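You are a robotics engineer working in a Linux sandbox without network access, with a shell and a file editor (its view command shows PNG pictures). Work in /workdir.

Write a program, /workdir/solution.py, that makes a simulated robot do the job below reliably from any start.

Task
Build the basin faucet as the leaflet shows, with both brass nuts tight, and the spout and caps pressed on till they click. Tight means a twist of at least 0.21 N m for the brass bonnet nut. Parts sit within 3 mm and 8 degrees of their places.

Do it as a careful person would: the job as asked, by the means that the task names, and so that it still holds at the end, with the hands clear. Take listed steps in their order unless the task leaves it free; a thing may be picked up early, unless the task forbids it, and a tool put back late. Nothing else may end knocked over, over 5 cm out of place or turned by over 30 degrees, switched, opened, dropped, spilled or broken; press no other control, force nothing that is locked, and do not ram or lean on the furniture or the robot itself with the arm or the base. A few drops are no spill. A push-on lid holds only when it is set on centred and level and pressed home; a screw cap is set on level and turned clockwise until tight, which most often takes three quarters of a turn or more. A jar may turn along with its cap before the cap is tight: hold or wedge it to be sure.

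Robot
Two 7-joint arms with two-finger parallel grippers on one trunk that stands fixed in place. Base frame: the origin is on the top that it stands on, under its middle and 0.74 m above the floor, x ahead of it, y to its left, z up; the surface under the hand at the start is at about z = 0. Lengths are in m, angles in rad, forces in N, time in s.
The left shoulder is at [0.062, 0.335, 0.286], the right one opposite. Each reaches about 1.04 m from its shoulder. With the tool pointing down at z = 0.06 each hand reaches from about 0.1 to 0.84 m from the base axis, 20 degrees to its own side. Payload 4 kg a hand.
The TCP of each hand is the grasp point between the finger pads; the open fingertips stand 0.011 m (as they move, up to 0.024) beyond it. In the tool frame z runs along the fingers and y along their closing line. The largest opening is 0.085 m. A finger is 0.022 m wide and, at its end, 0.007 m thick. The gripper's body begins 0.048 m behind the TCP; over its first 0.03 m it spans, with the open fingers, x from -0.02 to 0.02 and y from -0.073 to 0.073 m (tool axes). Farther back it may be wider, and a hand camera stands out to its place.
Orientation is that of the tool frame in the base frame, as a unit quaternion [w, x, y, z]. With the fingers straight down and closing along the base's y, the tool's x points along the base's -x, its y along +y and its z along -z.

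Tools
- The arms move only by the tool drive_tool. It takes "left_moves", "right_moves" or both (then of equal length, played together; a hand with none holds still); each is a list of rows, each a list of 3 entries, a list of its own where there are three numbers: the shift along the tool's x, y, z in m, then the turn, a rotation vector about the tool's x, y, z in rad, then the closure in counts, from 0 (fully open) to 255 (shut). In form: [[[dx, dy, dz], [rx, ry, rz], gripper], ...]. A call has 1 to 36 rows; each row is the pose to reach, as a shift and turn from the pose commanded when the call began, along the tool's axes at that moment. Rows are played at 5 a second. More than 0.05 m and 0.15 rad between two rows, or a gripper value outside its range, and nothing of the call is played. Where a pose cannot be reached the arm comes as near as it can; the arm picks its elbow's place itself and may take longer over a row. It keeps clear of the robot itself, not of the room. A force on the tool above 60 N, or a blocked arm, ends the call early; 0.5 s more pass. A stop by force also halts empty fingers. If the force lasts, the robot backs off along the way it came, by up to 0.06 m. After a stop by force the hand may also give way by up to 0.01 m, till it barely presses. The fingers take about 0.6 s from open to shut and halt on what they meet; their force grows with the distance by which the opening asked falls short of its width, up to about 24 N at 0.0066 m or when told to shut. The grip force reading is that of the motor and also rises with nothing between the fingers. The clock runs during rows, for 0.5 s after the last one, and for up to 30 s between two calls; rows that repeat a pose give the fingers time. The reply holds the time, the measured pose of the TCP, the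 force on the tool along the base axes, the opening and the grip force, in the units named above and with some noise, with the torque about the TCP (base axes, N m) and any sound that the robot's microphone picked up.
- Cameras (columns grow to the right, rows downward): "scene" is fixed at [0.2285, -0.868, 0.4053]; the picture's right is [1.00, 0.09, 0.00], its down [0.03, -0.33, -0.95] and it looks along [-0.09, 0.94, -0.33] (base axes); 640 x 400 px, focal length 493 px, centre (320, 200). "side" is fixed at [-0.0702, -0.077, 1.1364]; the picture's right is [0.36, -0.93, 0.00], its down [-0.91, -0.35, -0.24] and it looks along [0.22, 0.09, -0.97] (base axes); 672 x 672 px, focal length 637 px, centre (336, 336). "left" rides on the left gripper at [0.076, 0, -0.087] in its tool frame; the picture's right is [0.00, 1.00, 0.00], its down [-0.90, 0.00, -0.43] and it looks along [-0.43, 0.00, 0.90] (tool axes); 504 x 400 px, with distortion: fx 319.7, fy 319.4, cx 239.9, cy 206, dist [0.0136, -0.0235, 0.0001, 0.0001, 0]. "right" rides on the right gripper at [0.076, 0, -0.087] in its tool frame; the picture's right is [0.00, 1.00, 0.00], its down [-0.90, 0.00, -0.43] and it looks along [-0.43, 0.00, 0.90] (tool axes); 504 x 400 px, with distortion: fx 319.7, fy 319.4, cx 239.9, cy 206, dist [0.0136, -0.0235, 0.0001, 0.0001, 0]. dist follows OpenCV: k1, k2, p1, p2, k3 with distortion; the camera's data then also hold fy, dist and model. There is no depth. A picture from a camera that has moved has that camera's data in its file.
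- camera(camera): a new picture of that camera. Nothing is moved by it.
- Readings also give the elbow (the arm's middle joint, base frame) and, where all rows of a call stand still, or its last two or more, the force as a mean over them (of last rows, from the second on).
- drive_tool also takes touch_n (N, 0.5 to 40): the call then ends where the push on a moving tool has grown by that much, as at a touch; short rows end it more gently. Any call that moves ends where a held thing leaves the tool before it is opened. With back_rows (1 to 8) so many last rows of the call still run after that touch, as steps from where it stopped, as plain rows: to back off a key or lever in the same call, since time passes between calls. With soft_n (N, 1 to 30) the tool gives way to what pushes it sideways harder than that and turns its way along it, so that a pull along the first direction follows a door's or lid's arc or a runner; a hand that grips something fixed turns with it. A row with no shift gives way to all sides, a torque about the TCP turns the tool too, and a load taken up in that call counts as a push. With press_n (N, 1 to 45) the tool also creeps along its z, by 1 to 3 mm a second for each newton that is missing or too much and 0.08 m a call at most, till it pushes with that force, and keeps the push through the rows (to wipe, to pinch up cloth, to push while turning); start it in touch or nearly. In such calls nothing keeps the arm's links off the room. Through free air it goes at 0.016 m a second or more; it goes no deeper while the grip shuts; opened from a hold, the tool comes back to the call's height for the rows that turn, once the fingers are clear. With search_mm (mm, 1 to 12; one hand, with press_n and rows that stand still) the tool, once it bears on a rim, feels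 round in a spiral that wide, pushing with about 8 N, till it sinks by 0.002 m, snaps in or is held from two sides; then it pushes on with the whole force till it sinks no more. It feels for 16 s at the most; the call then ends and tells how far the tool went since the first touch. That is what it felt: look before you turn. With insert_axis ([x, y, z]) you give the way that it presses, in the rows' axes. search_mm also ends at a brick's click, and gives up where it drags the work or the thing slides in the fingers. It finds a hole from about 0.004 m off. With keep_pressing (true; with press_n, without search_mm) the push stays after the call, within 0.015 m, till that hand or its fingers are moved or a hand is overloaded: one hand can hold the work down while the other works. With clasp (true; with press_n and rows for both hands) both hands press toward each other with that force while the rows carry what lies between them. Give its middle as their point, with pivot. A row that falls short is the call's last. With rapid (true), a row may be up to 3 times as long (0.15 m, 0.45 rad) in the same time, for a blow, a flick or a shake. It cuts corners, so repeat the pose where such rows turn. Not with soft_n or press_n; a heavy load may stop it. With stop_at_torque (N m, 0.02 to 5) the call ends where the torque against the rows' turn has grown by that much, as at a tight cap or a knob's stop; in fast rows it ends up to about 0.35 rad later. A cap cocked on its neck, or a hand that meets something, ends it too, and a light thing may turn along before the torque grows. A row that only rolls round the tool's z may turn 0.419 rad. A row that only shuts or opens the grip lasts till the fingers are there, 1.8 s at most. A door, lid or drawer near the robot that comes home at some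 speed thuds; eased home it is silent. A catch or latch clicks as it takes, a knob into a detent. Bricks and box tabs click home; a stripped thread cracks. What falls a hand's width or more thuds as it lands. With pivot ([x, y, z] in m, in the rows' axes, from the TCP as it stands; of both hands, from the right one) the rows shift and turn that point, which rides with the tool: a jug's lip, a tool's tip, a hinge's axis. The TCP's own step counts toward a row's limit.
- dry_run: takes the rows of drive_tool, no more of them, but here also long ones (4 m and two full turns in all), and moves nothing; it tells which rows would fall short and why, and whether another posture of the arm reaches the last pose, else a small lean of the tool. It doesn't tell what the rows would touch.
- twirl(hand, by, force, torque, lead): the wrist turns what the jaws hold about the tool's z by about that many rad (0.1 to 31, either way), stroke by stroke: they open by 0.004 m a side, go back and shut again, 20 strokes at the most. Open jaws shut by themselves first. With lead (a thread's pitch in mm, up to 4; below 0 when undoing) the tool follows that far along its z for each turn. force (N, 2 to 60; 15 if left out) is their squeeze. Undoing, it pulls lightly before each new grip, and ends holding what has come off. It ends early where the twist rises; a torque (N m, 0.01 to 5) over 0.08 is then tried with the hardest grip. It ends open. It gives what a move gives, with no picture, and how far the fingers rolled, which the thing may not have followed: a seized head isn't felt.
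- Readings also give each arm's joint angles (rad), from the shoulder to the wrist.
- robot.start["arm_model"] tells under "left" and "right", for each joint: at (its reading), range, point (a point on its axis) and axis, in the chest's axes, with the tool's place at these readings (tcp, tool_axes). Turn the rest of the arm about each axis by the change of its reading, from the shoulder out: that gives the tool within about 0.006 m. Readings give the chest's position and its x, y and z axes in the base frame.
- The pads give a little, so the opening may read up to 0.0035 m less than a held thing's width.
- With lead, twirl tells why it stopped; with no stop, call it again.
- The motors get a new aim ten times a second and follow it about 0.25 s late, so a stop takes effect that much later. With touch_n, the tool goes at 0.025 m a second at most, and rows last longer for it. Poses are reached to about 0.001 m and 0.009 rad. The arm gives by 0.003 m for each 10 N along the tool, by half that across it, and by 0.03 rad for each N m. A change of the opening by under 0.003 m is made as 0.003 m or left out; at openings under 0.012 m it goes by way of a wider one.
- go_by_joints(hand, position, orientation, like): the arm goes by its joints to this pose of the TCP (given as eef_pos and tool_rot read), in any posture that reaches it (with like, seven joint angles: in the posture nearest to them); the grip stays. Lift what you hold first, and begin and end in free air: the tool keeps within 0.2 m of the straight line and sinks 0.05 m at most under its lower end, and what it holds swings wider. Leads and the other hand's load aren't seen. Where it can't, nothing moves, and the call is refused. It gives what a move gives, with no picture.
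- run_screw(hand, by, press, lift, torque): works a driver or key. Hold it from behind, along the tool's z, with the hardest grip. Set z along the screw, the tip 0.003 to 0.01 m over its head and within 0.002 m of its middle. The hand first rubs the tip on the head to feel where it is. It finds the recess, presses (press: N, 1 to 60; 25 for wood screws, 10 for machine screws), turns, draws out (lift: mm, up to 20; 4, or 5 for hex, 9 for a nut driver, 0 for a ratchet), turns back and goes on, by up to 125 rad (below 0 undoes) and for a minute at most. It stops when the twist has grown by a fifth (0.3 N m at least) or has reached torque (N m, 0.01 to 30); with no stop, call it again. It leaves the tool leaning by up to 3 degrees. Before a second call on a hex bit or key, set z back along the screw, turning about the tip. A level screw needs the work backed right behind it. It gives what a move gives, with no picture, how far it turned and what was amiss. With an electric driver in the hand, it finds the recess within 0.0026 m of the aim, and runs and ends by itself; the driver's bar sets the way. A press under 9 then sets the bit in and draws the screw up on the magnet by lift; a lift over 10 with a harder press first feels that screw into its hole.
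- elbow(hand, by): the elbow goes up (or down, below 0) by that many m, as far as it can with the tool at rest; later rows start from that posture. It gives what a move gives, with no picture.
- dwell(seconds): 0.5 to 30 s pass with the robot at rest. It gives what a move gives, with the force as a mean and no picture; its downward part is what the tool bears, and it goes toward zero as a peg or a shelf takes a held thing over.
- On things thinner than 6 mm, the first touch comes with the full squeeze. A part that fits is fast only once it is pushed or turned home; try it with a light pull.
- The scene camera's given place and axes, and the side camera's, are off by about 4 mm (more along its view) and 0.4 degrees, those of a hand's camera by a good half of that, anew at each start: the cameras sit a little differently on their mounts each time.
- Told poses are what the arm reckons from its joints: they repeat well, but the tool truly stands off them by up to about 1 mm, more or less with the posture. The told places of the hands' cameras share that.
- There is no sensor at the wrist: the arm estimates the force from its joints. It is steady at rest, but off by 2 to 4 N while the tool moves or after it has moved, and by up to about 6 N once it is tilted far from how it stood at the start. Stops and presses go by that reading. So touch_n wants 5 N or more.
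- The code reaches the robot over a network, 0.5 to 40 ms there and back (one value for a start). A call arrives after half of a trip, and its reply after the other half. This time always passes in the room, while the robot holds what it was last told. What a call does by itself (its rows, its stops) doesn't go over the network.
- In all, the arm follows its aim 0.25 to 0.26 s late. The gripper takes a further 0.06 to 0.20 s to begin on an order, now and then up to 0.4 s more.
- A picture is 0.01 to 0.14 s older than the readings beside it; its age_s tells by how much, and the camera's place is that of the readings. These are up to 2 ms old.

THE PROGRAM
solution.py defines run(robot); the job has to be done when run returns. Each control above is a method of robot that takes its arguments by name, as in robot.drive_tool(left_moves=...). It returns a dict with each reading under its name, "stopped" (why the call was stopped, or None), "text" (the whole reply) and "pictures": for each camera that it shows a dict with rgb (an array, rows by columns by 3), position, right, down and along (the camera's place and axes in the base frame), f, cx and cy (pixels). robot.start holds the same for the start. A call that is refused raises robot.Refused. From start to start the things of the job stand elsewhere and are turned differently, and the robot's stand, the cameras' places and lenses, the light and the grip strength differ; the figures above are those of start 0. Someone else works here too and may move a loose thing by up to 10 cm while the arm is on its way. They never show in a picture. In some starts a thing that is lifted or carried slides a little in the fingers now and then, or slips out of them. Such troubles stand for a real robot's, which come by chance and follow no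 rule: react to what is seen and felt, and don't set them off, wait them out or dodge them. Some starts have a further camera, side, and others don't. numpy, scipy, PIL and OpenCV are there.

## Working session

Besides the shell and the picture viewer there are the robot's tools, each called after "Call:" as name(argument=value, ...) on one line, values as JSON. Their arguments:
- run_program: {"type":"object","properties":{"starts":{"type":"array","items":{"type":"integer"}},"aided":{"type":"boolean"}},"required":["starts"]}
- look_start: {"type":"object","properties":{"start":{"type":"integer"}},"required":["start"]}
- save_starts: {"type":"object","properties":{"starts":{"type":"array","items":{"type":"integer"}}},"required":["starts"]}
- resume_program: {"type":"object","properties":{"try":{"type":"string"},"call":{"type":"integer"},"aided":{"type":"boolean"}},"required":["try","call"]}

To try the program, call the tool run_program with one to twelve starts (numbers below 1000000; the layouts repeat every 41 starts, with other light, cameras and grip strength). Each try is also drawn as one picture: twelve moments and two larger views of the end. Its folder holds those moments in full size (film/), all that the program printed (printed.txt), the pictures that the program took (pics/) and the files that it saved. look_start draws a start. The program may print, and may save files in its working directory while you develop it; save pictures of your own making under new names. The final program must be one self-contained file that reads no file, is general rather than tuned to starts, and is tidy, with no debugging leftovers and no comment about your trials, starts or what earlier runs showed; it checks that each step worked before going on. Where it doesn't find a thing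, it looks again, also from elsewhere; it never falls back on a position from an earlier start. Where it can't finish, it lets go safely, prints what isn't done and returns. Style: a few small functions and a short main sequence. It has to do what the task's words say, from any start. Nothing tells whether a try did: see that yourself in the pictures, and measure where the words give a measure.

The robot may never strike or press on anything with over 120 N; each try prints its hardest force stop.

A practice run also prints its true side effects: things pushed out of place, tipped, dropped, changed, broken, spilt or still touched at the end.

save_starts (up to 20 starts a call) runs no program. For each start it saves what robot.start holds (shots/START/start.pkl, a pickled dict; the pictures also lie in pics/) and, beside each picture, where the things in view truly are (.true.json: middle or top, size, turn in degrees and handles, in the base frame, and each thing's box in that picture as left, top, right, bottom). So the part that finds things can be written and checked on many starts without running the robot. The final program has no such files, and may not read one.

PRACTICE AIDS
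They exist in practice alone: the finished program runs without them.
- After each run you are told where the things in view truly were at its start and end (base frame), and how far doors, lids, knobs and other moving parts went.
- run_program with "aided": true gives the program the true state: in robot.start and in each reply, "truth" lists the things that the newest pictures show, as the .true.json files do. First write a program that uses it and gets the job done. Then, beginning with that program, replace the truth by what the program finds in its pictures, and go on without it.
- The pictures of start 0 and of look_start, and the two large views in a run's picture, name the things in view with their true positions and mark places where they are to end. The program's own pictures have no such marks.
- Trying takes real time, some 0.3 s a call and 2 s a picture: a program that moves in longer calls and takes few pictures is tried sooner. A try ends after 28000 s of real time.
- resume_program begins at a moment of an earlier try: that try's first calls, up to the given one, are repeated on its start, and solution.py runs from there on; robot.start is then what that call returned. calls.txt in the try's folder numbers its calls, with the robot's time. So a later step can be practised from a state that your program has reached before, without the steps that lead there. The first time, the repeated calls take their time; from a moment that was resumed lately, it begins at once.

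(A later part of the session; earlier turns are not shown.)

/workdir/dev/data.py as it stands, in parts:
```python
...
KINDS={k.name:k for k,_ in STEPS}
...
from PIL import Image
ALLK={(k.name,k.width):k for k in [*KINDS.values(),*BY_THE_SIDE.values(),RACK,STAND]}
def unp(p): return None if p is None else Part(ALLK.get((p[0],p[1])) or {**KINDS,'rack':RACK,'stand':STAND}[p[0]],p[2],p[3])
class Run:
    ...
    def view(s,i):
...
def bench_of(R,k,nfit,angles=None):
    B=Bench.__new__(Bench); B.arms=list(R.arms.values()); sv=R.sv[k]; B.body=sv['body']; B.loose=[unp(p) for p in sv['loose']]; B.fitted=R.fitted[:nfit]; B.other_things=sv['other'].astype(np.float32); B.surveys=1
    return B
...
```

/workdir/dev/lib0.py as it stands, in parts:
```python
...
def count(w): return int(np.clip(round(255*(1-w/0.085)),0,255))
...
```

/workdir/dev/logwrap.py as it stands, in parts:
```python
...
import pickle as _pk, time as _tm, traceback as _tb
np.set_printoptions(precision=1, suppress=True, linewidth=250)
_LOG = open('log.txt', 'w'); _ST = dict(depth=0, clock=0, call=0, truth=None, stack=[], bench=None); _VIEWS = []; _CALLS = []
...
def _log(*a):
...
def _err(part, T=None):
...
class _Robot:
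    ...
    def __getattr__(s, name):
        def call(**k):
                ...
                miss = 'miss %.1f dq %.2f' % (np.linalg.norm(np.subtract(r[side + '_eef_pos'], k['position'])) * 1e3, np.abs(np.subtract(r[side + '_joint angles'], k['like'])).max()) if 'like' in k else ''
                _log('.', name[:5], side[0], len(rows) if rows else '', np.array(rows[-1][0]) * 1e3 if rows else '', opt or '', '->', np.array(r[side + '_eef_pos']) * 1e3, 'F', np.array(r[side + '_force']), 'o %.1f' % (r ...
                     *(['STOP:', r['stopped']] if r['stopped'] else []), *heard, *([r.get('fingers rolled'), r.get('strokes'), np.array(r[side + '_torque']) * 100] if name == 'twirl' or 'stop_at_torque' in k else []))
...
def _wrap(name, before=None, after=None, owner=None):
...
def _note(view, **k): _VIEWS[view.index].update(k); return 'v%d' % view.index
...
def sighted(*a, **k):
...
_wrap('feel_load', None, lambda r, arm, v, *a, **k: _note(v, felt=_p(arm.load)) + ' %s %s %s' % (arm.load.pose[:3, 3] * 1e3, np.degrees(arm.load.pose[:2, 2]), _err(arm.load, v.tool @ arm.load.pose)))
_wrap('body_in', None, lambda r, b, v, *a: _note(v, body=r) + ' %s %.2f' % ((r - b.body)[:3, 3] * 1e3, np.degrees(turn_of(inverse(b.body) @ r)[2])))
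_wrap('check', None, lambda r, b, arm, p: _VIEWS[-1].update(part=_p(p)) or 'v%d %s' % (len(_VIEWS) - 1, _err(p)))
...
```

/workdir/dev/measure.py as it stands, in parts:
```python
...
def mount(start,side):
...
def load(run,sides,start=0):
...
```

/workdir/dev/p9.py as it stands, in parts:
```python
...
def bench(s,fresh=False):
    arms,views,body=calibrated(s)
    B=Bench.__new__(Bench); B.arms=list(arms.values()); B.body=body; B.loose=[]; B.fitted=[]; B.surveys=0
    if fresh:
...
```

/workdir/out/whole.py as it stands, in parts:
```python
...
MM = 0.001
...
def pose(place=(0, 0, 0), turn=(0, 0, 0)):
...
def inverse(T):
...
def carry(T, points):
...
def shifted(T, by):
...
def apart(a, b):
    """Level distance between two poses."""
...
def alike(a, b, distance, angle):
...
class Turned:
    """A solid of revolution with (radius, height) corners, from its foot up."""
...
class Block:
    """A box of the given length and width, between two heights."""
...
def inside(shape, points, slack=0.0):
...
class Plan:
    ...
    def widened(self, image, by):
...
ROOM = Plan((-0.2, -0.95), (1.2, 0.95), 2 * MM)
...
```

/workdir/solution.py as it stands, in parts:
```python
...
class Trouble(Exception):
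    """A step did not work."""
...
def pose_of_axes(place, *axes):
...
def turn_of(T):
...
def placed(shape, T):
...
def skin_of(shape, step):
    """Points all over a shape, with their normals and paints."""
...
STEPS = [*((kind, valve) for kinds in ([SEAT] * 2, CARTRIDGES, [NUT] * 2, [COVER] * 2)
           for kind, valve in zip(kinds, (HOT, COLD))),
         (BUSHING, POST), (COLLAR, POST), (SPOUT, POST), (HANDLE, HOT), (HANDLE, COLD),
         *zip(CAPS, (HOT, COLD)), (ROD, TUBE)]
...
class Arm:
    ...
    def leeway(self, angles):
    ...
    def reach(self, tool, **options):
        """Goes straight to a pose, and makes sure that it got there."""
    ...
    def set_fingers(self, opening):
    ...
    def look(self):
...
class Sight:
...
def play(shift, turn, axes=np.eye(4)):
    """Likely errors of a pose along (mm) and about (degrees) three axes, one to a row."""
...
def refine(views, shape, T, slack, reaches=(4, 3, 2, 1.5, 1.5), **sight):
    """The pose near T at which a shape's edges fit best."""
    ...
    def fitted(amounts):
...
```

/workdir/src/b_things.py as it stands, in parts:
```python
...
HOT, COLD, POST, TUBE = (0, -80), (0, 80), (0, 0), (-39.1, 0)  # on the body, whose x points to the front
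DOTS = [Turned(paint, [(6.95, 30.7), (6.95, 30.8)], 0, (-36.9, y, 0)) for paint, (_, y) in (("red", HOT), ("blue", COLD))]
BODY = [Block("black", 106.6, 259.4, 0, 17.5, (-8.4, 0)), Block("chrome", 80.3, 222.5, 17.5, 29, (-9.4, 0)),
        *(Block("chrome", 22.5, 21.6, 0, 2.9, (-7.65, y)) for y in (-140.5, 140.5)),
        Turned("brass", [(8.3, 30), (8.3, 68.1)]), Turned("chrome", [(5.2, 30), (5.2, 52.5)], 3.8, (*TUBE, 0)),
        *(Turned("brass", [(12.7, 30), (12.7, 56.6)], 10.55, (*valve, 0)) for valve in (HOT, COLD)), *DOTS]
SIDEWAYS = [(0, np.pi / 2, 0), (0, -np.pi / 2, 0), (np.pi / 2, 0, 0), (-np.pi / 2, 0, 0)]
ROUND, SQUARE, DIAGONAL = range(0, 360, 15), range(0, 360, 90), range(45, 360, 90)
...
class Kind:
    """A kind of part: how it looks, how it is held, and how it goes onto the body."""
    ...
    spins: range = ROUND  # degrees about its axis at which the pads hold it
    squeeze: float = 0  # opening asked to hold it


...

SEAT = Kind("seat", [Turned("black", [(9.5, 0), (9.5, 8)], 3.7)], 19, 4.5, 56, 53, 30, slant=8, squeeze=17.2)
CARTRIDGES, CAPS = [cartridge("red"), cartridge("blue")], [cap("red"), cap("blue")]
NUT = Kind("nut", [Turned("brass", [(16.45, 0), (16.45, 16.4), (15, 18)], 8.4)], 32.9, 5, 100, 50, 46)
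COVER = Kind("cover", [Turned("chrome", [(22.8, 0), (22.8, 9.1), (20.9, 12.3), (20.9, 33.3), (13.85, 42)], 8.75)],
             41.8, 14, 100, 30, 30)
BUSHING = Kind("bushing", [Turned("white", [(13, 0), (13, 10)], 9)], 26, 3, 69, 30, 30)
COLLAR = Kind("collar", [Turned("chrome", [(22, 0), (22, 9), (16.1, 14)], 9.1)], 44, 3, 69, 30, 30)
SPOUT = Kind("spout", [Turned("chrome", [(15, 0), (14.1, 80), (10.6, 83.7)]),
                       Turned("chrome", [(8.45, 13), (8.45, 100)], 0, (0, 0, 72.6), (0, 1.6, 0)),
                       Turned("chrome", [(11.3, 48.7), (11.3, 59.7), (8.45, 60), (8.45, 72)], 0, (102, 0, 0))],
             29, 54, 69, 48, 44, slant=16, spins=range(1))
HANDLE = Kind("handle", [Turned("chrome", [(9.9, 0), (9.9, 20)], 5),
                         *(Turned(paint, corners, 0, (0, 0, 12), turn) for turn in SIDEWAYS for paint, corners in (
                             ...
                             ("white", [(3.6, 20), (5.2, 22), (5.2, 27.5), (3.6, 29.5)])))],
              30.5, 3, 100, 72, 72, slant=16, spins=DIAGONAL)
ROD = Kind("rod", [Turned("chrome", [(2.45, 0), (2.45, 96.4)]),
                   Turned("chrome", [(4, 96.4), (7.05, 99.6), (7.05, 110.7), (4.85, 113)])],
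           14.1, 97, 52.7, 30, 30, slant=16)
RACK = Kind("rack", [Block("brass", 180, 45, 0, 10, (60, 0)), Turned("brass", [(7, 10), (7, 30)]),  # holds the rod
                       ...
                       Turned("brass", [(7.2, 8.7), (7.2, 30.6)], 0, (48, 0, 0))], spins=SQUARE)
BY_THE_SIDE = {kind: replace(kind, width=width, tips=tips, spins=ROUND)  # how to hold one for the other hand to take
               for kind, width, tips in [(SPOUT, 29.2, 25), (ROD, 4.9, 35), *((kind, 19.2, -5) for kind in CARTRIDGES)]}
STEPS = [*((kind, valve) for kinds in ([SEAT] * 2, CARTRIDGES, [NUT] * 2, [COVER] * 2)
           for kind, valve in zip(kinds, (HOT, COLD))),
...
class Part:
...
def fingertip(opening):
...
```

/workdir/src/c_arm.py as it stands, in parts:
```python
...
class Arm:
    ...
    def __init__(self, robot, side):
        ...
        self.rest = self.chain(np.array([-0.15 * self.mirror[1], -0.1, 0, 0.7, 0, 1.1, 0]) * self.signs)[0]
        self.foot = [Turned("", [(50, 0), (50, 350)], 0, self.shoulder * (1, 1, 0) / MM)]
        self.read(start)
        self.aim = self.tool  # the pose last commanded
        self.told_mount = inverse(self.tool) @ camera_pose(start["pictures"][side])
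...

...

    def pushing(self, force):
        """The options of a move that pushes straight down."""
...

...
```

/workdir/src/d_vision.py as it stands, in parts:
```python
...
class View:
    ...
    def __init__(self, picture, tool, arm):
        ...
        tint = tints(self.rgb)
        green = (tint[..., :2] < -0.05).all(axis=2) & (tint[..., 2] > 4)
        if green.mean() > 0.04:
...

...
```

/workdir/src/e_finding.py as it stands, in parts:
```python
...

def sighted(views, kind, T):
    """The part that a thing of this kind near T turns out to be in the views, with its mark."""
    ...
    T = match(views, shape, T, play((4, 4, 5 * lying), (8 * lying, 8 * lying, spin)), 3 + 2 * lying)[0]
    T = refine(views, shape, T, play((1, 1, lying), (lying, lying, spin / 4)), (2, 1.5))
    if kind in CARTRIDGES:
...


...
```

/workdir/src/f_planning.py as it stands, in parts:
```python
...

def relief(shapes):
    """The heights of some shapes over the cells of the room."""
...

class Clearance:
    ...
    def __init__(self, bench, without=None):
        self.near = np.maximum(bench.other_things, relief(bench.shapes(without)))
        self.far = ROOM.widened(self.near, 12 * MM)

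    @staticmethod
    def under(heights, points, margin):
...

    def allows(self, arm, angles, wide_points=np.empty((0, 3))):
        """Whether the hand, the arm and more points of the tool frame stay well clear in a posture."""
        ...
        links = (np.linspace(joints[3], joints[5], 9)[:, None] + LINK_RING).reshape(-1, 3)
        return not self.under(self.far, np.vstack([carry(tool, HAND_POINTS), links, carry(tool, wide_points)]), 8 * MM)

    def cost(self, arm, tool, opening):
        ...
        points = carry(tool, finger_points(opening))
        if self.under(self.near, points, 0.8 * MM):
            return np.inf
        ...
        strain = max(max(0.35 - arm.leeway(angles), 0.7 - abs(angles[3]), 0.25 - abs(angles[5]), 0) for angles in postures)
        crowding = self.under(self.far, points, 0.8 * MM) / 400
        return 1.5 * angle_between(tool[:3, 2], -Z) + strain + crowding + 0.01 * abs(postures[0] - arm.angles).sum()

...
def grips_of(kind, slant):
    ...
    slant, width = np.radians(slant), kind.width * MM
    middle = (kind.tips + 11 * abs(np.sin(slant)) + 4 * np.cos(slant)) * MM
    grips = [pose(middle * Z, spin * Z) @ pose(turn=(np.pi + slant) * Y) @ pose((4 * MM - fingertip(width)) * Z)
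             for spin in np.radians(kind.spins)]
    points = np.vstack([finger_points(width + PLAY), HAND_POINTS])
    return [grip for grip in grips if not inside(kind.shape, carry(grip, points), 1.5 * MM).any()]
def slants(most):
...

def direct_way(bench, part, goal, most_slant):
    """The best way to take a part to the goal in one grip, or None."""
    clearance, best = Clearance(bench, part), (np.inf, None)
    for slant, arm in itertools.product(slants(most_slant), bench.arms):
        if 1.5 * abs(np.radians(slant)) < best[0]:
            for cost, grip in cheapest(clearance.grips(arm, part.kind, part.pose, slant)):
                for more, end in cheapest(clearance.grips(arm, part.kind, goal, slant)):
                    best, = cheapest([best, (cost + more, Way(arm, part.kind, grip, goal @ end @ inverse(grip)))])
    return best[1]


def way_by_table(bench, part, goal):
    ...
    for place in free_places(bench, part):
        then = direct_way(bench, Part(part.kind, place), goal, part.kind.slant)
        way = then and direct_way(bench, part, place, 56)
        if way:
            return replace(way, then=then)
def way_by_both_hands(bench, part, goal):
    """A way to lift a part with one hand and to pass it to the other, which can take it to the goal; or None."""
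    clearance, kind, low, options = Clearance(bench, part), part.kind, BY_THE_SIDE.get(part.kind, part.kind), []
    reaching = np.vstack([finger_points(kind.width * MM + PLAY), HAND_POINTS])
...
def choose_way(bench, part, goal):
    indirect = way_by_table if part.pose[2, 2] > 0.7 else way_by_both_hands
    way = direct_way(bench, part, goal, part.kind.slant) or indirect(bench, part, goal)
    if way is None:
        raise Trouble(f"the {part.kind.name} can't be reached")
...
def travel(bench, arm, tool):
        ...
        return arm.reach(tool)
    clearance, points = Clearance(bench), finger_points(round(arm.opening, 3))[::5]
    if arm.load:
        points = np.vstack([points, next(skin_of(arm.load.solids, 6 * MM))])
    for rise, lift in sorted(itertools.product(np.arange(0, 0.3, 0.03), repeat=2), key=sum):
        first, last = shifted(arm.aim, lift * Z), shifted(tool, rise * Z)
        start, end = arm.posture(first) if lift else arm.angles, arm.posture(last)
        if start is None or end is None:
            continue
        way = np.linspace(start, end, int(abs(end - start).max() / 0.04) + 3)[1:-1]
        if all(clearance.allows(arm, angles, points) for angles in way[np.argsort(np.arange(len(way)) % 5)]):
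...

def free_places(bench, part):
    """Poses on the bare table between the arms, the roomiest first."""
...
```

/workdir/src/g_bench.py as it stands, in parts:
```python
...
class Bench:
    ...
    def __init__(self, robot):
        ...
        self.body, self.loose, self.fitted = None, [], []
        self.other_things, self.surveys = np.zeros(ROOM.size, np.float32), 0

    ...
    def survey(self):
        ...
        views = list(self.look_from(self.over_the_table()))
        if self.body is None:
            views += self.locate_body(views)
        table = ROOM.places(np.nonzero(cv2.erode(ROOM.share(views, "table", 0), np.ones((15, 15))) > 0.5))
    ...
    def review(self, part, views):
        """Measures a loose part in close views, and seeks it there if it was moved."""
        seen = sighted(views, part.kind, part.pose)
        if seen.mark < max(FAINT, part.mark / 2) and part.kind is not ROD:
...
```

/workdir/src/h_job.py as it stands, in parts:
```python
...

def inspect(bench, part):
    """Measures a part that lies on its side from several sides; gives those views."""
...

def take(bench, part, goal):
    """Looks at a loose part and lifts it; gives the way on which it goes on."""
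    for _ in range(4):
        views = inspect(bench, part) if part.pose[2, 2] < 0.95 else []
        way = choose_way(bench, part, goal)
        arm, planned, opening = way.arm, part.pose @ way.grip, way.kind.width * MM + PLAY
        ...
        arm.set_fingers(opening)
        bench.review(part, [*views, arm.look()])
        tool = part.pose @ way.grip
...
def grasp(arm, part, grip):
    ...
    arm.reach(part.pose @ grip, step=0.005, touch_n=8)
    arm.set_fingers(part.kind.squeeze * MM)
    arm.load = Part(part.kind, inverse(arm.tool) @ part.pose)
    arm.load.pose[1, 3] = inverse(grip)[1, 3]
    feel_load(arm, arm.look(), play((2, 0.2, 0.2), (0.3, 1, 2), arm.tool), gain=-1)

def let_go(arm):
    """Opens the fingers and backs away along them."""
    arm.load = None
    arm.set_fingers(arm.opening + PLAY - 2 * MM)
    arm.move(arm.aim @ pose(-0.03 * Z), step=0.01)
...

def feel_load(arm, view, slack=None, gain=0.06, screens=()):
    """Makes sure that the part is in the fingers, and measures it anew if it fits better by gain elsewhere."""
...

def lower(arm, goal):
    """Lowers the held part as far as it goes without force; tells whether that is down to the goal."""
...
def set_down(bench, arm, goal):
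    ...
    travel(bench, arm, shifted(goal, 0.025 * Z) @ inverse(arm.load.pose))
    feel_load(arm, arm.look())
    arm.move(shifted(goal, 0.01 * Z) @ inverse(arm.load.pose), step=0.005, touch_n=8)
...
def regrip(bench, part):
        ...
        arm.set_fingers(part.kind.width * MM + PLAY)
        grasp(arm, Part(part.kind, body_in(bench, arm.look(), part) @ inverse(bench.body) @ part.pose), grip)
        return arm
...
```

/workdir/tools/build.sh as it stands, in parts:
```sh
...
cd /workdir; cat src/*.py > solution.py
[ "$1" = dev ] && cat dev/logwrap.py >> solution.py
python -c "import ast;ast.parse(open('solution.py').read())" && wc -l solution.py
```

```bash
cd /workdir && cp -r src src_v2 && python - <<'E'
import re
def sub(f,a,b,n=1):
    s=open(f).read(); assert s.count(a)>=1,(f,a); open(f,'w').write(s.replace(a,b) if n==0 else s.replace(a,b,n))
f='src/b_things.py'
sub(f,'''BODY = [Block("black"''','''VALVES = [Turned("brass", [(12.7, 30), (12.7, 56.6)], 10.55, (*spot, 0)) for spot in (HOT, COLD)]
BODY = [Block("black"''')
sub(f,'''        *(Turned("brass", [(12.7, 30), (12.7, 56.6)], 10.55, (*valve, 0)) for valve in (HOT, COLD)), *DOTS]''','''        *VALVES, *DOTS]''')
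sub(f,'''    squeeze: float = 0  # opening asked to hold it
''','''    depth: float = 0  # of the fingertips past its axis, where it has to lie in the middle of the pads
''')
sub(f,'19, 4.5, 56, 53, 30, slant=8, squeeze=17.2)','19, 4.5, 56.6, 53, 30, slant=0)')
sub(f,'''SPOUT = Kind("spout", [Turned("chrome", [(15, 0), (14.1, 80), (10.6, 83.7)]),
                       Turned("chrome", [(8.45, 13), (8.45, 100)], 0, (0, 0, 72.6), (0, 1.6, 0)),
                       Turned("chrome", [(11.3, 48.7), (11.3, 59.7), (8.45, 60), (8.45, 72)], 0, (102, 0, 0))],
             29, 54, 69, 48, 44, slant=16, spins=range(1))''','''SPOUT = Kind("spout", [Turned("chrome", [(15, 0), (14.9, 80), (12.4, 84)]),
                       Turned("chrome", [(9, 13), (9, 101)], 0, (0, 0, 64.8), (0, 1.471, 0)),
                       Turned("chrome", [(11.35, 49.9), (11.35, 60.8), (9, 60.9), (9, 73)], 0, (104.2, 0, 0))],
             30, 54, 69, 48, 44, slant=16, spins=range(1), depth=4)''')
sub(f,'slant=16, spins=DIAGONAL)','slant=16, spins=DIAGONAL, depth=4)')
sub(f,'14.1, 97, 52.7, 30, 30, slant=16)','14.1, 97, 52.7, 30, 30, slant=48)')
sub(f,'''BY_THE_SIDE = {kind: replace(kind, width=width, tips=tips, spins=ROUND)  # how to hold one for the other hand to take
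               for kind, width, tips in [(SPOUT, 29.2, 25), (ROD, 4.9, 35), *((kind, 19.2, -5) for kind in CARTRIDGES)]}
''','''FOR_SETTING_DOWN = {HANDLE: replace(HANDLE, width=59, spins=SQUARE, depth=0),  # other holds than for fitting
                    **{kind: replace(kind, tips=1.5) for kind in (SEAT, NUT, BUSHING, COLLAR, *CAPS)}}
FOR_PASSING = {kind: replace(kind, width=width, tips=tips, spins=ROUND, depth=depth) for kind, width, tips, depth in [
    (SPOUT, 30, 25, 10), (ROD, 4.9, 35, 3), *((kind, 19.2, -5, 6) for kind in CARTRIDGES)]}
''')
f='src/d_vision.py'
sub(f,'green = (tint[..., :2] < -0.05).all(axis=2) & (tint[..., 2] > 4)','green = (tint[..., 0] < 0.06) & (tint[..., :2].sum(axis=2) < -0.13) & (tint[..., 2] > 4)')
f='src/c_arm.py'
sub(f,'''        self.foot = [Turned("", [(50, 0), (50, 350)], 0, self.shoulder * (1, 1, 0) / MM)]
''','''        self.foot = [Turned("", [(50, 0), (50, 350)], 0, self.shoulder * (1, 1, 0) / MM)]
        self.column = [Turned("", [(50, -120), (100, -70), (100, 500)], 0, self.shoulder / MM)]  # for hands to shun
''')
sub(f,'''    def pushing(self''','''    def centre_load(self, goal):
        """Creeps till the held part stands right over the goal."""
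        for _ in range(5):
            if apart(self.tool @ self.load.pose, goal) > 0.2 * MM:
                self.move(shifted(self.aim, (goal - self.tool @ self.load.pose)[:3, 3] * (0.8, 0.8, 0)), rows=2)

    def pushing(self''')
f='src/f_planning.py'
sub(f,'''        self.far = ROOM.widened(self.near, 12 * MM)
''','''        self.far = ROOM.widened(self.near, 12 * MM)
        self.columns, self.failed = [solid for arm in bench.arms for solid in arm.column], bench.failed
''')
sub(f,'''        return not self.under(self.far, np.vstack([carry(tool, HAND_POINTS), links, carry(tool, wide_points)]), 8 * MM)
''','''        points = carry(tool, np.vstack([HAND_POINTS, wide_points]))
        return not self.under(self.far, np.vstack([points, links]), 8 * MM) and not inside(self.columns, points).any()
''')
sub(f,'if self.under(self.near, points, 0.8 * MM):','if self.under(self.near, points, -MM):')
sub(f,'''        crowding = self.under(self.far, points, 0.8 * MM) / 400
''','''        crowding = self.under(self.far, points, 0.8 * MM) / 400 + sum(alike(tool, T, 0.02, 0.5) for T in self.failed) / 2
''')
sub(f,'''    middle = (kind.tips + 11 * abs(np.sin(slant)) + 4 * np.cos(slant)) * MM
    grips = [pose(middle * Z, spin * Z) @ pose(turn=(np.pi + slant) * Y) @ pose((4 * MM - fingertip(width)) * Z)
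             for spin in np.radians(kind.spins)]
''','''    aside = 0 if kind.depth else np.clip(20 * np.sin(slant), -7, 7)  # toward the pads' lower corner
    height = kind.tips + (11 - abs(aside)) * abs(np.sin(slant)) + kind.depth * np.cos(slant)
    grips = [pose(height * MM * Z, spin * Z) @ pose(turn=(np.pi + slant) * Y)
             @ pose((aside * MM, 0, kind.depth * MM - fingertip(width))) for spin in np.radians(kind.spins)]
''')
sub(f,'''def direct_way(bench, part, goal, most_slant):
    """The best way to take a part to the goal in one grip, or None."""
    clearance, best = Clearance(bench, part), (np.inf, None)
    for slant, arm in itertools.product(slants(most_slant), bench.arms):
        if 1.5 * abs(np.radians(slant)) < best[0]:
            for cost, grip in cheapest(clearance.grips(arm, part.kind, part.pose, slant)):
                for more, end in cheapest(clearance.grips(arm, part.kind, goal, slant)):
                    best, = cheapest([best, (cost + more, Way(arm, part.kind, grip, goal @ end @ inverse(grip)))])
    return best[1]
''','''def direct_way(bench, part, goal, kind):
    """The best way to take a part to the goal in one grip, held as that kind; or None."""
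    clearance, best = Clearance(bench, part), (np.inf, None)
    for slant, arm in itertools.product(slants(kind.slant), bench.arms):
        if 1.5 * abs(np.radians(slant)) < best[0]:
            for cost, grip in cheapest(clearance.grips(arm, kind, part.pose, slant)):
                for more, end in cheapest(clearance.grips(arm, kind, goal, slant)):
                    best, = cheapest([best, (cost + more, Way(arm, kind, grip, goal @ end @ inverse(grip)))])
    return best[1]
''')
sub(f,'''        then = direct_way(bench, Part(part.kind, place), goal, part.kind.slant)
        way = then and direct_way(bench, part, place, 56)
''','''        then = direct_way(bench, Part(part.kind, place), goal, part.kind)
        way = then and direct_way(bench, part, place, FOR_SETTING_DOWN[part.kind])
''')
sub(f,'BY_THE_SIDE.get','FOR_PASSING.get')
sub(f,'''    indirect = way_by_table if part.pose[2, 2] > 0.7 else way_by_both_hands
    way = direct_way(bench, part, goal, part.kind.slant) or indirect(bench, part, goal)
''','''    indirect = way_by_table if part.pose[2, 2] > 0.7 and part.kind in FOR_SETTING_DOWN else way_by_both_hands
    way = direct_way(bench, part, goal, part.kind) or indirect(bench, part, goal)
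''')
sub(f,'''    for rise, lift in sorted(itertools.product(np.arange(0, 0.3, 0.03), repeat=2), key=sum):
        first, last = shifted(arm.aim, lift * Z), shifted(tool, rise * Z)
        start, end = arm.posture(first) if lift else arm.angles, arm.posture(last)
        if start is None or end is None:
            continue
''','''    heights = np.arange(0, 0.3, 0.03)
    for back, lift, rise in sorted(itertools.product((0, 0.065), heights, heights), key=sum):
        first, last = shifted(arm.aim, lift * Z) @ pose(-back * Z), shifted(tool, rise * Z)
        start, end = arm.posture(first) if back or lift else arm.angles, arm.posture(last)
        if start is None or end is None or not clearance.allows(arm, end):
            continue
''')
f='src/b_things.py'
sub(f,'''FOR_SETTING_DOWN = {HANDLE: replace(HANDLE, width=59, spins=SQUARE, depth=0),  # other holds than for fitting
                    **{kind: replace(kind, tips=1.5) for kind in (SEAT, NUT, BUSHING, COLLAR, *CAPS)}}
''','''FOR_SETTING_DOWN = {HANDLE: replace(HANDLE, slant=56, width=59, spins=SQUARE, depth=0),  # other holds than for fitting
                    **{kind: replace(kind, slant=56, tips=1.5) for kind in (SEAT, NUT, BUSHING, COLLAR, *CAPS)},
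                    **{kind: replace(kind, slant=56) for kind in (COVER, *CARTRIDGES)}}
''')
E
cd dev && sed -i 's/\*BY_THE_SIDE.values()/*FOR_PASSING.values(),FOR_SETTING_DOWN[HANDLE]/; s/B.surveys=1/B.surveys=1; B.failed=[]/' data.py && sed -i 's/ALLK={(k.name,k.width):k for k in \[\*KINDS.values(),\*FOR_PASSING.values(),/ALLK={(k.name,k.width):k for k in [*FOR_PASSING.values(),*KINDS.values(),/' data.py && cat > s7.py <<'E'
from data import *
for sl in (-40,-16,0,16,40):
    g=grips_of(FOR_SETTING_DOWN[COLLAR],sl)[0]; w=.044; c=carry(g,np.array([[-.011,0,fingertip(w)],[.011,0,fingertip(w)]]))*1e3; print(sl,c.round(1).tolist())
R=Run('019_start105'); a=R.arms['right']; T=pose((.4,-.2,.1),np.pi*Y); q=a.posture(T); print(a.posture(T@pose(turn=.5*Z))-q,a.signs, R.arms['left'].signs)
for k in [*KINDS.values(),*FOR_SETTING_DOWN.values()]: print(k.name,[s for s in slants(k.slant) if not grips_of(k,s)],end='; ')
E
python s7.py
```

```text
-40 [[13.8, 0.0, 15.6], [-3.1, 0.0, 1.5]]
-16 [[15.9, 0.0, 7.6], [-5.3, 0.0, 1.5]]
0 [[11.0, 0.0, 1.5], [-11.0, 0.0, 1.5]]
16 [[5.3, 0.0, 1.5], [-15.9, 0.0, 7.6]]
40 [[3.1, 0.0, 1.5], [-13.8, 0.0, 15.6]]
[ 0.   0.   0.   0.   0.  -0.  -0.5] [ 1.  1. -1.  1. -1.  1. -1.] [-1.  1.  1.  1.  1.  1.  1.]
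seat []; red cartridge []; blue cartridge []; nut []; cover []; bushing []; collar []; spout []; handle []; red cap []; blue cap []; rod []; handle []; seat []; nut []; bushing []; collar []; red cap []; blue cap []; cover []; red cartridge []; blue cartridge []; 
```

```bash
cd /workdir && python - <<'E'
def sub(f,a,b,n=1):
    s=open(f).read(); assert s.count(a)>=1,(f,a); open(f,'w').write(s.replace(a,b) if n==0 else s.replace(a,b,n))
f='src/f_planning.py'
sub(f,'''    clearance, points = Clearance(bench), finger_points(round(arm.opening, 3))[::5]
    if arm.load:
        points = np.vstack([points, next(skin_of(arm.load.solids, 6 * MM))])
    heights =''','''    clearance, points, heights =''')
sub(f,'heights = np.arange(0, 0.3, 0.03)','heights = Clearance(bench), wide_points(arm), np.arange(0, 0.3, 0.03)')
sub(f,'''def relief(shapes):''','''def wide_points(arm):
    """Points on an arm's fingers and on what they hold, in the tool frame."""
    load = [next(skin_of(arm.load.solids, 6 * MM))] if arm.load else []
    return np.vstack([finger_points(round(arm.opening, 3))[::5], *load])


def relief(shapes):''')
sub(f,'def allows(self, arm, angles, wide_points=np.empty((0, 3))):','def allows(self, arm, angles, more=np.empty((0, 3))):')
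sub(f,'np.vstack([HAND_POINTS, wide_points])','np.vstack([HAND_POINTS, more])')
sub(f,'''def free_places(bench, part):''','''def look_twice(bench, arm):
    """Views with the wrist turned aside, where it is free to turn, and then from where the hand is."""
    here, clearance, points, views = arm.aim, Clearance(bench), wide_points(arm), []
    for turn in np.radians([90, -90, 55, -55]):
        sweep = arm.angles + np.outer(np.linspace(0.1, 1, 8) * turn, np.eye(7)[6] * arm.signs)
        if not views and arm.leeway(sweep) > 0.04 and all(clearance.allows(arm, angles, points) for angles in sweep):
            arm.reach(here @ pose(turn=turn * Z))
            views.append(arm.look())
    arm.reach(here)
    return [*views, arm.look()]


def free_places(bench, part):''')
f='src/e_finding.py'
sub(f,'def sighted(views, kind, T):','def sighted(views, kind, T, close=False):')
sub(f,'play((1, 1, lying), (lying, lying, spin / 4)), (2, 1.5))','play((1, 1, lying or close and len(views) > 1), (lying, lying, spin / 4)), (2, 1.5, 1.5))')
f='src/g_bench.py'
sub(f,'seen = sighted(views, part.kind, part.pose)','seen = sighted(views, part.kind, part.pose, close=True)')
sub(f,'''        self.other_things, self.surveys''','''        self.failed = []  # poses of a hand that led to trouble
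        self.other_things, self.surveys''')
sub(f,'''        if self.body is None:
            views += self.locate_body''','''        if len({view.arm for view in views}) < 2:
            raise Trouble("the hands don't get over the table")
        if self.body is None:
            views += self.locate_body''')
f='src/h_job.py'
s=open(f).read()
a=s.index('def inspect'); b=s.index('def take'); s=s[:a]+s[b:]
a=s.index('def feel_load'); b=s.index('def lower'); s=s[:a]+'''def feel_load(arm, view, screens=()):
    """Makes sure that the part is in the fingers, and measures it anew if it has slid or tipped in them."""
    load, pads = arm.load, view.tool @ pose((fingertip(arm.opening) - 6 * MM) * Z)
    shape, sight = placed(load.kind.shape, inverse(pads) @ view.tool @ load.pose), {"held": True, "screens": screens}
    slack = play((0.1, 0.1, 0), (0.3, 3, 0.5), pads)
    slack[2, :3] = 2.5 * MM * (Z - pads[2, 1] * pads[:3, 1])  # down along the pads
    found = refine([view], shape, match([view], shape, pads, slack, 4, **sight)[0], slack / 2, (2, 1.5, 1.5), **sight)
    before, after = (rating([view], shape, T, **sight) for T in (pads, found))
    if not 0.7 * load.kind.width < arm.opening / MM < load.kind.width + 2.5 or after[0] < 0.1 or after[1] < 0.15:
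        arm.load = None
        raise Trouble(f"the fingers don't hold the {load.kind.name}")
    if (after - before).sum() > 0.06:
        load.pose = inverse(view.tool) @ found @ inverse(pads) @ view.tool @ load.pose


def as_seen(bench, views, goal, *in_the_way):
    """Where a pose on the body lies by close views of the body, and of a valve that is still open there."""
    screens = [solid for part in (*in_the_way, *bench.fitted) for solid in part.solids]
    body = refine(views, BODY, bench.body, play((1.5, 1.5, 0.7), (0.1, 0.1, 0.3)), screens=screens)
    if len(bench.fitted) < 4 and len(views) > 1:
        valve = VALVES[len(bench.fitted) % 2]
        body = refine(views, [valve], body, play((0.5, 0.5, 0.5), (0, 0, 0)), (2, 1.5, 1.5), screens=screens)
    return body @ inverse(bench.body) @ goal


def line_up(bench, arm, goal):
    """Brings the held part right over its goal, by what the camera sees of both; gives the goal as seen."""
    kind = arm.load.kind
    rise = (kind.entry - kind.release) * MM
    travel(bench, arm, shifted(goal, (rise + 0.045) * Z) @ inverse(arm.load.pose))
    views = look_twice(bench, arm)
    seen = as_seen(bench, views, goal, Part(kind, arm.tool @ arm.load.pose))
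    arm.reach(shifted(seen, (rise + 7 * MM) * Z) @ inverse(arm.load.pose), step=0.01)
    feel_load(arm, arm.look())
    arm.move(shifted(seen, (rise + 1.5 * MM) * Z) @ inverse(arm.load.pose), step=0.003)
    arm.centre_load(seen)
    return seen


'''+s[b:]
open(f,'w').write(s)
sub(f,'''        views = inspect(bench, part) if part.pose[2, 2] < 0.95 else []
''','')
sub(f,'bench.review(part, [*views, arm.look()])','bench.review(part, look_twice(bench, arm))')
sub(f,'arm.set_fingers(part.kind.squeeze * MM)','arm.set_fingers(0)')
sub(f,'feel_load(arm, arm.look(), play((2, 0.2, 0.2), (0.3, 1, 2), arm.tool), gain=-1)','feel_load(arm, arm.look())')
sub(f,'body_in(bench, arm.look(), part) @ inverse(bench.body) @ part.pose','as_seen(bench, look_twice(bench, arm), part.pose, part)')
sub(f,'''    arm.load = None
    arm.set_fingers(arm.opening + PLAY - 2 * MM)''','''    width, arm.load = max(arm.opening, arm.load.kind.width * MM if arm.load else 0), None
    arm.set_fingers(width + PLAY - 2 * MM)''')
f='dev/logwrap.py'
sub(f,"_wrap('body_in', None, lambda r, b, v, *a: _note(v, body=r) + ' %s %.2f' % ((r - b.body)[:3, 3] * 1e3, np.degrees(turn_of(inverse(b.body) @ r)[2])))",
 "_wrap('as_seen', None, lambda r, b, vs, g, *a: ' '.join(_note(v, body=r @ inverse(g) @ b.body, goal=r) for v in vs) + ' %s %.2f' % ((r - g)[:3, 3] * 1e3, np.degrees(turn_of(inverse(g) @ r)[2])))")
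sub(f,"np.set_printoptions(precision=1,","np.set_printoptions(precision=2,")
sub(f,"'F', np.array(r[side + '_force']),","'F', np.array(r[side + '_force']).round(1),")
E
cat > dev/x3.py <<'E'


def run(robot):
    bench = Bench(robot); bench.survey()
    for k, (kind, spot) in enumerate(STEPS[:2]):
        goal = bench.body @ pose(np.array([*spot, kind.release]) * MM)
        way = fetch(bench, kind, goal); arm = way.arm
        seen = line_up(bench, arm, way.goal); held = arm.load.pose.copy()
        for off in (0, .6, 1.2, 2, 3) if k == 0 else (0, -.6, -1.2, -2, -3):
            T = shifted(seen, off * MM * arm.tool[:3, 0]); arm.load.pose = held.copy()
            arm.move(shifted(T, 5.1 * MM * Z) @ inverse(held), step=.003); arm.centre_load(T)
            a = arm.look(); fa = _CALLS[-2][2][arm.side + '_force']; ta = _err(arm.load, a.tool @ held)
            st = arm.move(shifted(arm.aim, (T - arm.aim @ held)[2, 3] * Z), step=.001, touch_n=6)
            b = arm.look(); fb = _CALLS[-2][2][arm.side + '_force']
            _log('EXP', off, 'v', a.index, b.index, 'at', (inverse(pose_of_axes(seen[:3, 3], *arm.tool[:3, :3].T)) @ arm.tool @ held)[:3, 3] * 1e3, 'dF', np.subtract(fb, fa).round(1), 'o %.1f' % (arm.opening * 1e3), st[:20], ta[-12:], _err(arm.load, b.tool @ held))
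            arm.move(shifted(arm.aim, 5 * MM * Z), step=.003)
        try:
            put_away(bench, arm)
            way = fetch(bench, kind, goal); arm = way.arm
            seen = line_up(bench, arm, way.goal); a = arm.look()
            arm.move(shifted(arm.aim, (seen - arm.aim @ arm.load.pose)[2, 3] * Z), step=.001, touch_n=6); b = arm.look()
            _log('EXP final v', a.index, b.index, (arm.tool @ arm.load.pose - seen)[:3, 3] * 1e3)
            let_go(arm); part = Part(kind, shifted(goal, -23 * MM * Z)); check(bench, arm, part); bench.fitted.append(part)
            for valve in VALVES:
                c = carry(bench.body, valve.frame[:3, 3]); eye = carry(arm.tool, arm.mount[:3, 3])
                arm.move(shifted(arm.aim, (c - eye) * (1, 1, 0))); _log('EXP down v', arm.look().index)
        except Trouble as e:
            _log('EXP trouble', e); return
E
cat src/*.py dev/x3.py dev/logwrap.py > solution.py; cd dev; sed -i 's/B.surveys=0/B.surveys=0; B.failed=[]/' p9.py; python p9.py
```

```text
44 [5.] seat:r16via red cartridge:l32via blue cartridge:l8 cover:l32via cover:r8 spout:r4>[0.46 0.   0.33]0 rod:r24
47 [4.] cover:NONE bushing:l56via spout:r17>[0.46 0.   0.33]0 blue cap:l8
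48 [4.] seat:r32via cover:l8 bushing:l8 spout:r2>[0.46 0.   0.33]0 handle:r8 red cap:l32via
49 [3.] nut:l40via cover:r8 spout:l21>[0.36 0.   0.25]0 handle:r16 red cap:NONE
54 [4.] nut:l8 nut:l32via cover:l16 spout:l6>[0.46 0.   0.25]0 handle:r32via rod:r16
55 [5.] blue cartridge:FAIL[0.665 0.076] nut:l32via cover:l16 cover:l48via spout:l1>[0.46 0.   0.25]0 handle:l16 rod:r16
57 [3.] spout:r4>[0.46 0.   0.33]0 red cap:r8
60 [3.] blue cartridge:r16via cover:r32via bushing:r8 collar:l8 spout:FAIL[ 0.407 -0.474]
65 [3.] nut:r16 cover:l8 spout:FAIL[ 0.477 -0.29 ]
68 [3.] nut:l24 cover:l16 bushing:r16 spout:r4>[0.46 0.   0.33]0 handle:r32via rod:r16
72 [3.] seat:l32via nut:r24 spout:r5>[0.46 0.   0.33]0
76 [4.] blue cartridge:r40via cover:r24 cover:l48via spout:l3>[0.36 0.   0.33]0 handle:r24via rod:r16
```

Call:
run_program(starts=[100,101,104,109,110], aided=true)

```text
start 100: the program ran to its end; ended at 323 s after 208 calls; force stops 0; side effects: none; picture: runs/021_start100/film.png
truly, at the start (base frame, m): rubber seat middle [0.199, 0.339, 0.004], turned 52.0 degrees; red valve cartridge middle [0.36, 0.578, 0.031], turned 71.0 degrees; chrome valve cover middle [0.324, 0.448, 0.021], turned 19.0 degrees; cross handle middle [0.368, -0.318, 0.01], turned -87.0 degrees; rubber seat middle [0.192, 0.184, 0.004], turned 138.0 degrees; blue valve cartridge middle [0.529, 0.501, 0.031], turned -101.0 degrees; chrome valve cover middle [0.269, 0.329, 0.021], turned -112.0 degrees; cross handle middle [0.233, -0.045, 0.01], turned 1.0 degrees; nylon bushing middle [0.138, -0.006, 0.005], turned 66.0 degrees; chrome spout collar middle [0.368, -0.223, 0.007], turned -79.0 degrees; drain lift rod middle [0.438, 0.365, 0.062], turned -95.0 degrees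; brass bonnet nut middle [0.303, 0.548, 0.009], turned 20.0 degrees; red index cap middle [0.153, -0.224, 0.007], turned -78.0 degrees; brass bonnet nut middle [0.404, 0.26, 0.009], turned -66.0 degrees; blue index cap middle [0.493, 0.061, 0.007], turned -23.0 degrees; chrome spout middle [0.47, -0.105, 0.013], turned 147.0 degrees
truly, at the end (base frame, m): rubber seat middle [0.364, -0.019, 0.004], turned 151.0 degrees; red valve cartridge middle [0.36, 0.578, 0.031], turned 71.0 degrees; chrome valve cover middle [0.324, 0.448, 0.021], turned 19.0 degrees; cross handle middle [0.368, -0.318, 0.01], turned -87.0 degrees; rubber seat middle [0.192, 0.184, 0.004], turned 138.0 degrees; blue valve cartridge middle [0.529, 0.501, 0.031], turned -101.0 degrees; chrome valve cover middle [0.239, 0.422, 0.021], turned -113.0 degrees; cross handle middle [0.233, -0.045, 0.01], turned 1.0 degrees; nylon bushing middle [0.138, -0.006, 0.005], turned 66.0 degrees; chrome spout collar middle [0.368, -0.223, 0.007], turned -79.0 degrees; drain lift rod middle [0.438, 0.365, 0.062], turned -95.0 degrees; brass bonnet nut middle [0.303, 0.548, 0.009], turned 20.0 degrees; red index cap middle [0.153, -0.224, 0.007], turned -78.0 degrees; brass bonnet nut middle [0.404, 0.26, 0.009], turned -66.0 degrees; blue index cap middle [0.493, 0.061, 0.007], turned -23.0 degrees; chrome spout middle [0.47, -0.105, 0.013], turned 147.0 degrees

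start 101: the program ran to its end; ended at 499 s after 394 calls; force stops 0; side effects: none; picture: runs/021_start101/film.png
truly, at the start (base frame, m): rubber seat middle [0.216, -0.044, 0.004], turned -134.0 degrees; red valve cartridge middle [0.353, 0.038, 0.031], turned -149.0 degrees; chrome valve cover middle [0.29, 0.118, 0.021], turned -73.0 degrees; cross handle middle [0.277, -0.459, 0.01], turned -87.0 degrees; rubber seat middle [0.414, -0.107, 0.004], turned -35.0 degrees; blue valve cartridge middle [0.11, 0.006, 0.031], turned -156.0 degrees; chrome valve cover middle [0.11, 0.221, 0.021], turned -150.0 degrees; cross handle middle [0.275, -0.654, 0.01], turned 88.0 degrees; nylon bushing middle [0.149, -0.539, 0.005], turned 140.0 degrees; chrome spout collar middle [0.222, -0.384, 0.007], turned -163.0 degrees; drain lift rod middle [0.464, 0.131, 0.062], turned -82.0 degrees; brass bonnet nut middle [0.237, 0.316, 0.009], turned -101.0 degrees; red index cap middle [0.196, -0.277, 0.007], turned -87.0 degrees; brass bonnet nut middle [0.373, 0.19, 0.009], turned 132.0 degrees; blue index cap middle [0.411, -0.195, 0.007], turned -178.0 degrees; chrome spout middle [0.466, -0.445, 0.019], turned -12.0 degrees
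truly, at the end (base frame, m): rubber seat middle [0.305, -0.22, 0.034], turned -133.0 degrees; red valve cartridge middle [0.353, 0.038, 0.031], turned -149.0 degrees; chrome valve cover middle [0.29, 0.118, 0.021], turned -73.0 degrees; cross handle middle [0.277, -0.459, 0.01], turned -87.0 degrees; rubber seat middle [0.305, -0.06, 0.036], turned -46.0 degrees; blue valve cartridge middle [0.11, 0.006, 0.031], turned -156.0 degrees; chrome valve cover middle [0.11, 0.221, 0.021], turned -150.0 degrees; cross handle middle [0.275, -0.654, 0.01], turned 88.0 degrees; nylon bushing middle [0.149, -0.539, 0.005], turned 140.0 degrees; chrome spout collar middle [0.222, -0.384, 0.007], turned -163.0 degrees; drain lift rod middle [0.464, 0.131, 0.062], turned -82.0 degrees; brass bonnet nut middle [0.237, 0.316, 0.009], turned -101.0 degrees; red index cap middle [0.196, -0.277, 0.007], turned -87.0 degrees; brass bonnet nut middle [0.373, 0.19, 0.009], turned 132.0 degrees; blue index cap middle [0.411, -0.195, 0.007], turned -178.0 degrees; chrome spout middle [0.466, -0.445, 0.019], turned -12.0 degrees

start 104: the program ran to its end; ended at 212 s after 106 calls; force stops 0; side effects: wtap seal cold is still touched; picture: runs/021_start104/film.png
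truly, at the start (base frame, m): rubber seat middle [0.428, 0.233, 0.004], turned 75.0 degrees; red valve cartridge middle [0.248, 0.535, 0.031], turned -90.0 degrees; chrome valve cover middle [0.308, 0.568, 0.021], turned 37.0 degrees; cross handle middle [0.261, -0.317, 0.01], turned -104.0 degrees; rubber seat middle [0.367, 0.36, 0.004], turned -67.0 degrees; blue valve cartridge middle [0.471, 0.174, 0.031], turned 77.0 degrees; chrome valve cover middle [0.461, 0.307, 0.021], turned -29.0 degrees; cross handle middle [0.33, -0.048, 0.01], turned -81.0 degrees; nylon bushing middle [0.452, 0.095, 0.005], turned 105.0 degrees; chrome spout collar middle [0.193, 0.032, 0.007], turned -50.0 degrees; drain lift rod middle [0.472, 0.435, 0.062], turned -77.0 degrees; brass bonnet nut middle [0.132, 0.184, 0.009], turned -2.0 degrees; red index cap middle [0.578, -0.041, 0.007], turned 146.0 degrees; brass bonnet nut middle [0.258, 0.433, 0.009], turned -139.0 degrees; blue index cap middle [0.316, -0.161, 0.007], turned -117.0 degrees; chrome spout middle [0.184, -0.15, 0.013], turned -46.0 degrees
truly, at the end (base frame, m): rubber seat middle [0.428, 0.233, 0.004], turned 75.0 degrees; red valve cartridge middle [0.248, 0.535, 0.031], turned -90.0 degrees; chrome valve cover middle [0.308, 0.568, 0.021], turned 37.0 degrees; cross handle middle [0.261, -0.317, 0.01], turned -104.0 degrees; rubber seat middle [0.367, 0.36, 0.004], turned -67.0 degrees; blue valve cartridge middle [0.471, 0.174, 0.031], turned 77.0 degrees; chrome valve cover middle [0.461, 0.307, 0.021], turned -29.0 degrees; cross handle middle [0.33, -0.048, 0.01], turned -81.0 degrees; nylon bushing middle [0.452, 0.095, 0.005], turned 105.0 degrees; chrome spout collar middle [0.193, 0.032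, 0.007], turned -50.0 degrees; drain lift rod middle [0.472, 0.435, 0.062], turned -77.0 degrees; brass bonnet nut middle [0.132, 0.184, 0.009], turned -2.0 degrees; red index cap middle [0.578, -0.041, 0.007], turned 146.0 degrees; brass bonnet nut middle [0.258, 0.433, 0.009], turned -139.0 degrees; blue index cap middle [0.316, -0.161, 0.007], turned -117.0 degrees; chrome spout middle [0.184, -0.15, 0.013], turned -46.0 degrees
    ~^^^^^^^^^
  File "solution.py", line 1124, in take
    grasp(arm, Part(way.kind, part.pose), way.grip)
    ~~~~~^^^^^^^^^^^^^^^^^^^^^^^^^^^^^^^^^^^^^^^^^^
  File "solution.py", line 1418, in g
    try: r = f(*a, **k)
             ~^^^^^^^^^
  File "solution.py", line 1138, in grasp
    feel_load(arm, arm.look())
    ~~~~~~~~~^^^^^^^^^^^^^^^^^
  File "solution.py", line 1418, in g
    try: r = f(*a, **k)
             ~^^^^^^^^^
  File "solution.py", line 1160, in feel_load
    raise Trouble(f"the fingers don't hold the {load.kind.name}")
<run_path>.Trouble: the fingers don't hold the seat

start 109: the program ran to its end; ended at 483 s after 380 calls; force stops 0; side effects: none; picture: runs/021_start109/film.png
truly, at the start (base frame, m): rubber seat middle [0.542, -0.04, 0.004], turned -174.0 degrees; red valve cartridge middle [0.567, 0.143, 0.031], turned 161.0 degrees; chrome valve cover middle [0.648, -0.093, 0.021], turned 70.0 degrees; cross handle middle [0.494, 0.197, 0.01], turned 76.0 degrees; rubber seat middle [0.698, 0.051, 0.004], turned -38.0 degrees; blue valve cartridge middle [0.713, 0.167, 0.031], turned 155.0 degrees; chrome valve cover middle [0.845, 0.209, 0.021], turned -11.0 degrees; cross handle middle [0.159, 0.019, 0.01], turned 52.0 degrees; nylon bushing middle [0.031, 0.12, 0.005],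 turned 74.0 degrees; chrome spout collar middle [0.487, -0.073, 0.007], turned 175.0 degrees; drain lift rod middle [0.767, -0.117, 0.062], turned -178.0 degrees; brass bonnet nut middle [0.459, 0.125, 0.009], turned 90.0 degrees; red index cap middle [0.399, 0.136, 0.007], turned -112.0 degrees; brass bonnet nut middle [0.841, 0.057, 0.009], turned -101.0 degrees; blue index cap middle [0.131, -0.195, 0.007], turned -85.0 degrees; chrome spout middle [0.26, 0.165, 0.013], turned -43.0 degrees
truly, at the end (base frame, m): rubber seat middle [0.431, 0.044, 0.034], turned -162.0 degrees; red valve cartridge middle [0.567, 0.143, 0.031], turned 161.0 degrees; chrome valve cover middle [0.648, -0.093, 0.021], turned 70.0 degrees; cross handle middle [0.494, 0.197, 0.01], turned 76.0 degrees; rubber seat middle [0.59, 0.045, 0.034], turned -43.0 degrees; blue valve cartridge middle [0.713, 0.167, 0.031], turned 155.0 degrees; chrome valve cover middle [0.845, 0.209, 0.021], turned -11.0 degrees; cross handle middle [0.159, 0.019, 0.01], turned 52.0 degrees; nylon bushing middle [0.031, 0.12, 0.005], turned 74.0 degrees; chrome spout collar middle [0.487, -0.073, 0.007], turned 175.0 degrees; drain lift rod middle [0.767, -0.117, 0.062], turned -178.0 degrees; brass bonnet nut middle [0.459, 0.125, 0.009], turned 90.0 degrees; red index cap middle [0.399, 0.136, 0.007], turned -112.0 degrees; brass bonnet nut middle [0.841, 0.057, 0.009], turned -101.0 degrees; blue index cap middle [0.131, -0.195, 0.007], turned -85.0 degrees; chrome spout middle [0.26, 0.165, 0.013], turned -43.0 degrees

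start 110: the program ran to its end; ended at 311 s after 199 calls; force stops 0; side effects: none; picture: runs/021_start110/film.png
truly, at the start (base frame, m): rubber seat middle [0.364, 0.218, 0.004], turned 176.0 degrees; red valve cartridge middle [0.433, -0.102, 0.031], turned 168.0 degrees; chrome valve cover middle [0.152, -0.015, 0.021], turned 88.0 degrees; cross handle middle [0.156, -0.155, 0.01], turned -89.0 degrees; rubber seat middle [0.494, 0.261, 0.004], turned 141.0 degrees; blue valve cartridge middle [0.375, 0.104, 0.031], turned -157.0 degrees; chrome valve cover middle [0.084, 0.091, 0.021], turned -87.0 degrees; cross handle middle [0.32, -0.647, 0.01], turned -40.0 degrees; nylon bushing middle [0.362, -0.416, 0.005], turned -148.0 degrees; chrome spout collar middle [0.41, -0.23, 0.007], turned -36.0 degrees; drain lift rod middle [0.432, 0.13, 0.062], turned -92.0 degrees; brass bonnet nut middle [0.539, 0.17, 0.009], turned 130.0 degrees; red index cap middle [0.297, -0.564, 0.007], turned -113.0 degrees; brass bonnet nut middle [0.434, -0.027, 0.009], turned -90.0 degrees; blue index cap middle [0.239, -0.193, 0.007], turned -17.0 degrees; chrome spout middle [0.175, -0.508, 0.013], turned -119.0 degrees
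truly, at the end (base frame, m): rubber seat middle [0.364, 0.218, 0.004], turned 176.0 degrees; red valve cartridge middle [0.433, -0.102, 0.031], turned 168.0 degrees; chrome valve cover middle [0.152, -0.015, 0.021], turned 88.0 degrees; cross handle middle [0.156, -0.155, 0.01], turned -89.0 degrees; rubber seat middle [0.494, 0.261, 0.004], turned 146.0 degrees; blue valve cartridge middle [0.375, 0.104, 0.031], turned -157.0 degrees; chrome valve cover middle [0.084, 0.091, 0.021], turned -87.0 degrees; cross handle middle [0.32, -0.647, 0.01], turned -40.0 degrees; nylon bushing middle [0.362, -0.416, 0.005], turned -148.0 degrees; chrome spout collar middle [0.41, -0.23, 0.007], turned -36.0 degrees; drain lift rod middle [0.432, 0.13, 0.062], turned -92.0 degrees; brass bonnet nut middle [0.539, 0.17, 0.009], turned 130.0 degrees; red index cap middle [0.297, -0.564, 0.007], turned -113.0 degrees; brass bonnet nut middle [0.434, -0.027, 0.009], turned -90.0 degrees; blue index cap middle [0.239, -0.193, 0.007], turned -17.0 degrees; chrome spout middle [0.175, -0.508, 0.013], turned -119.0 degrees
```

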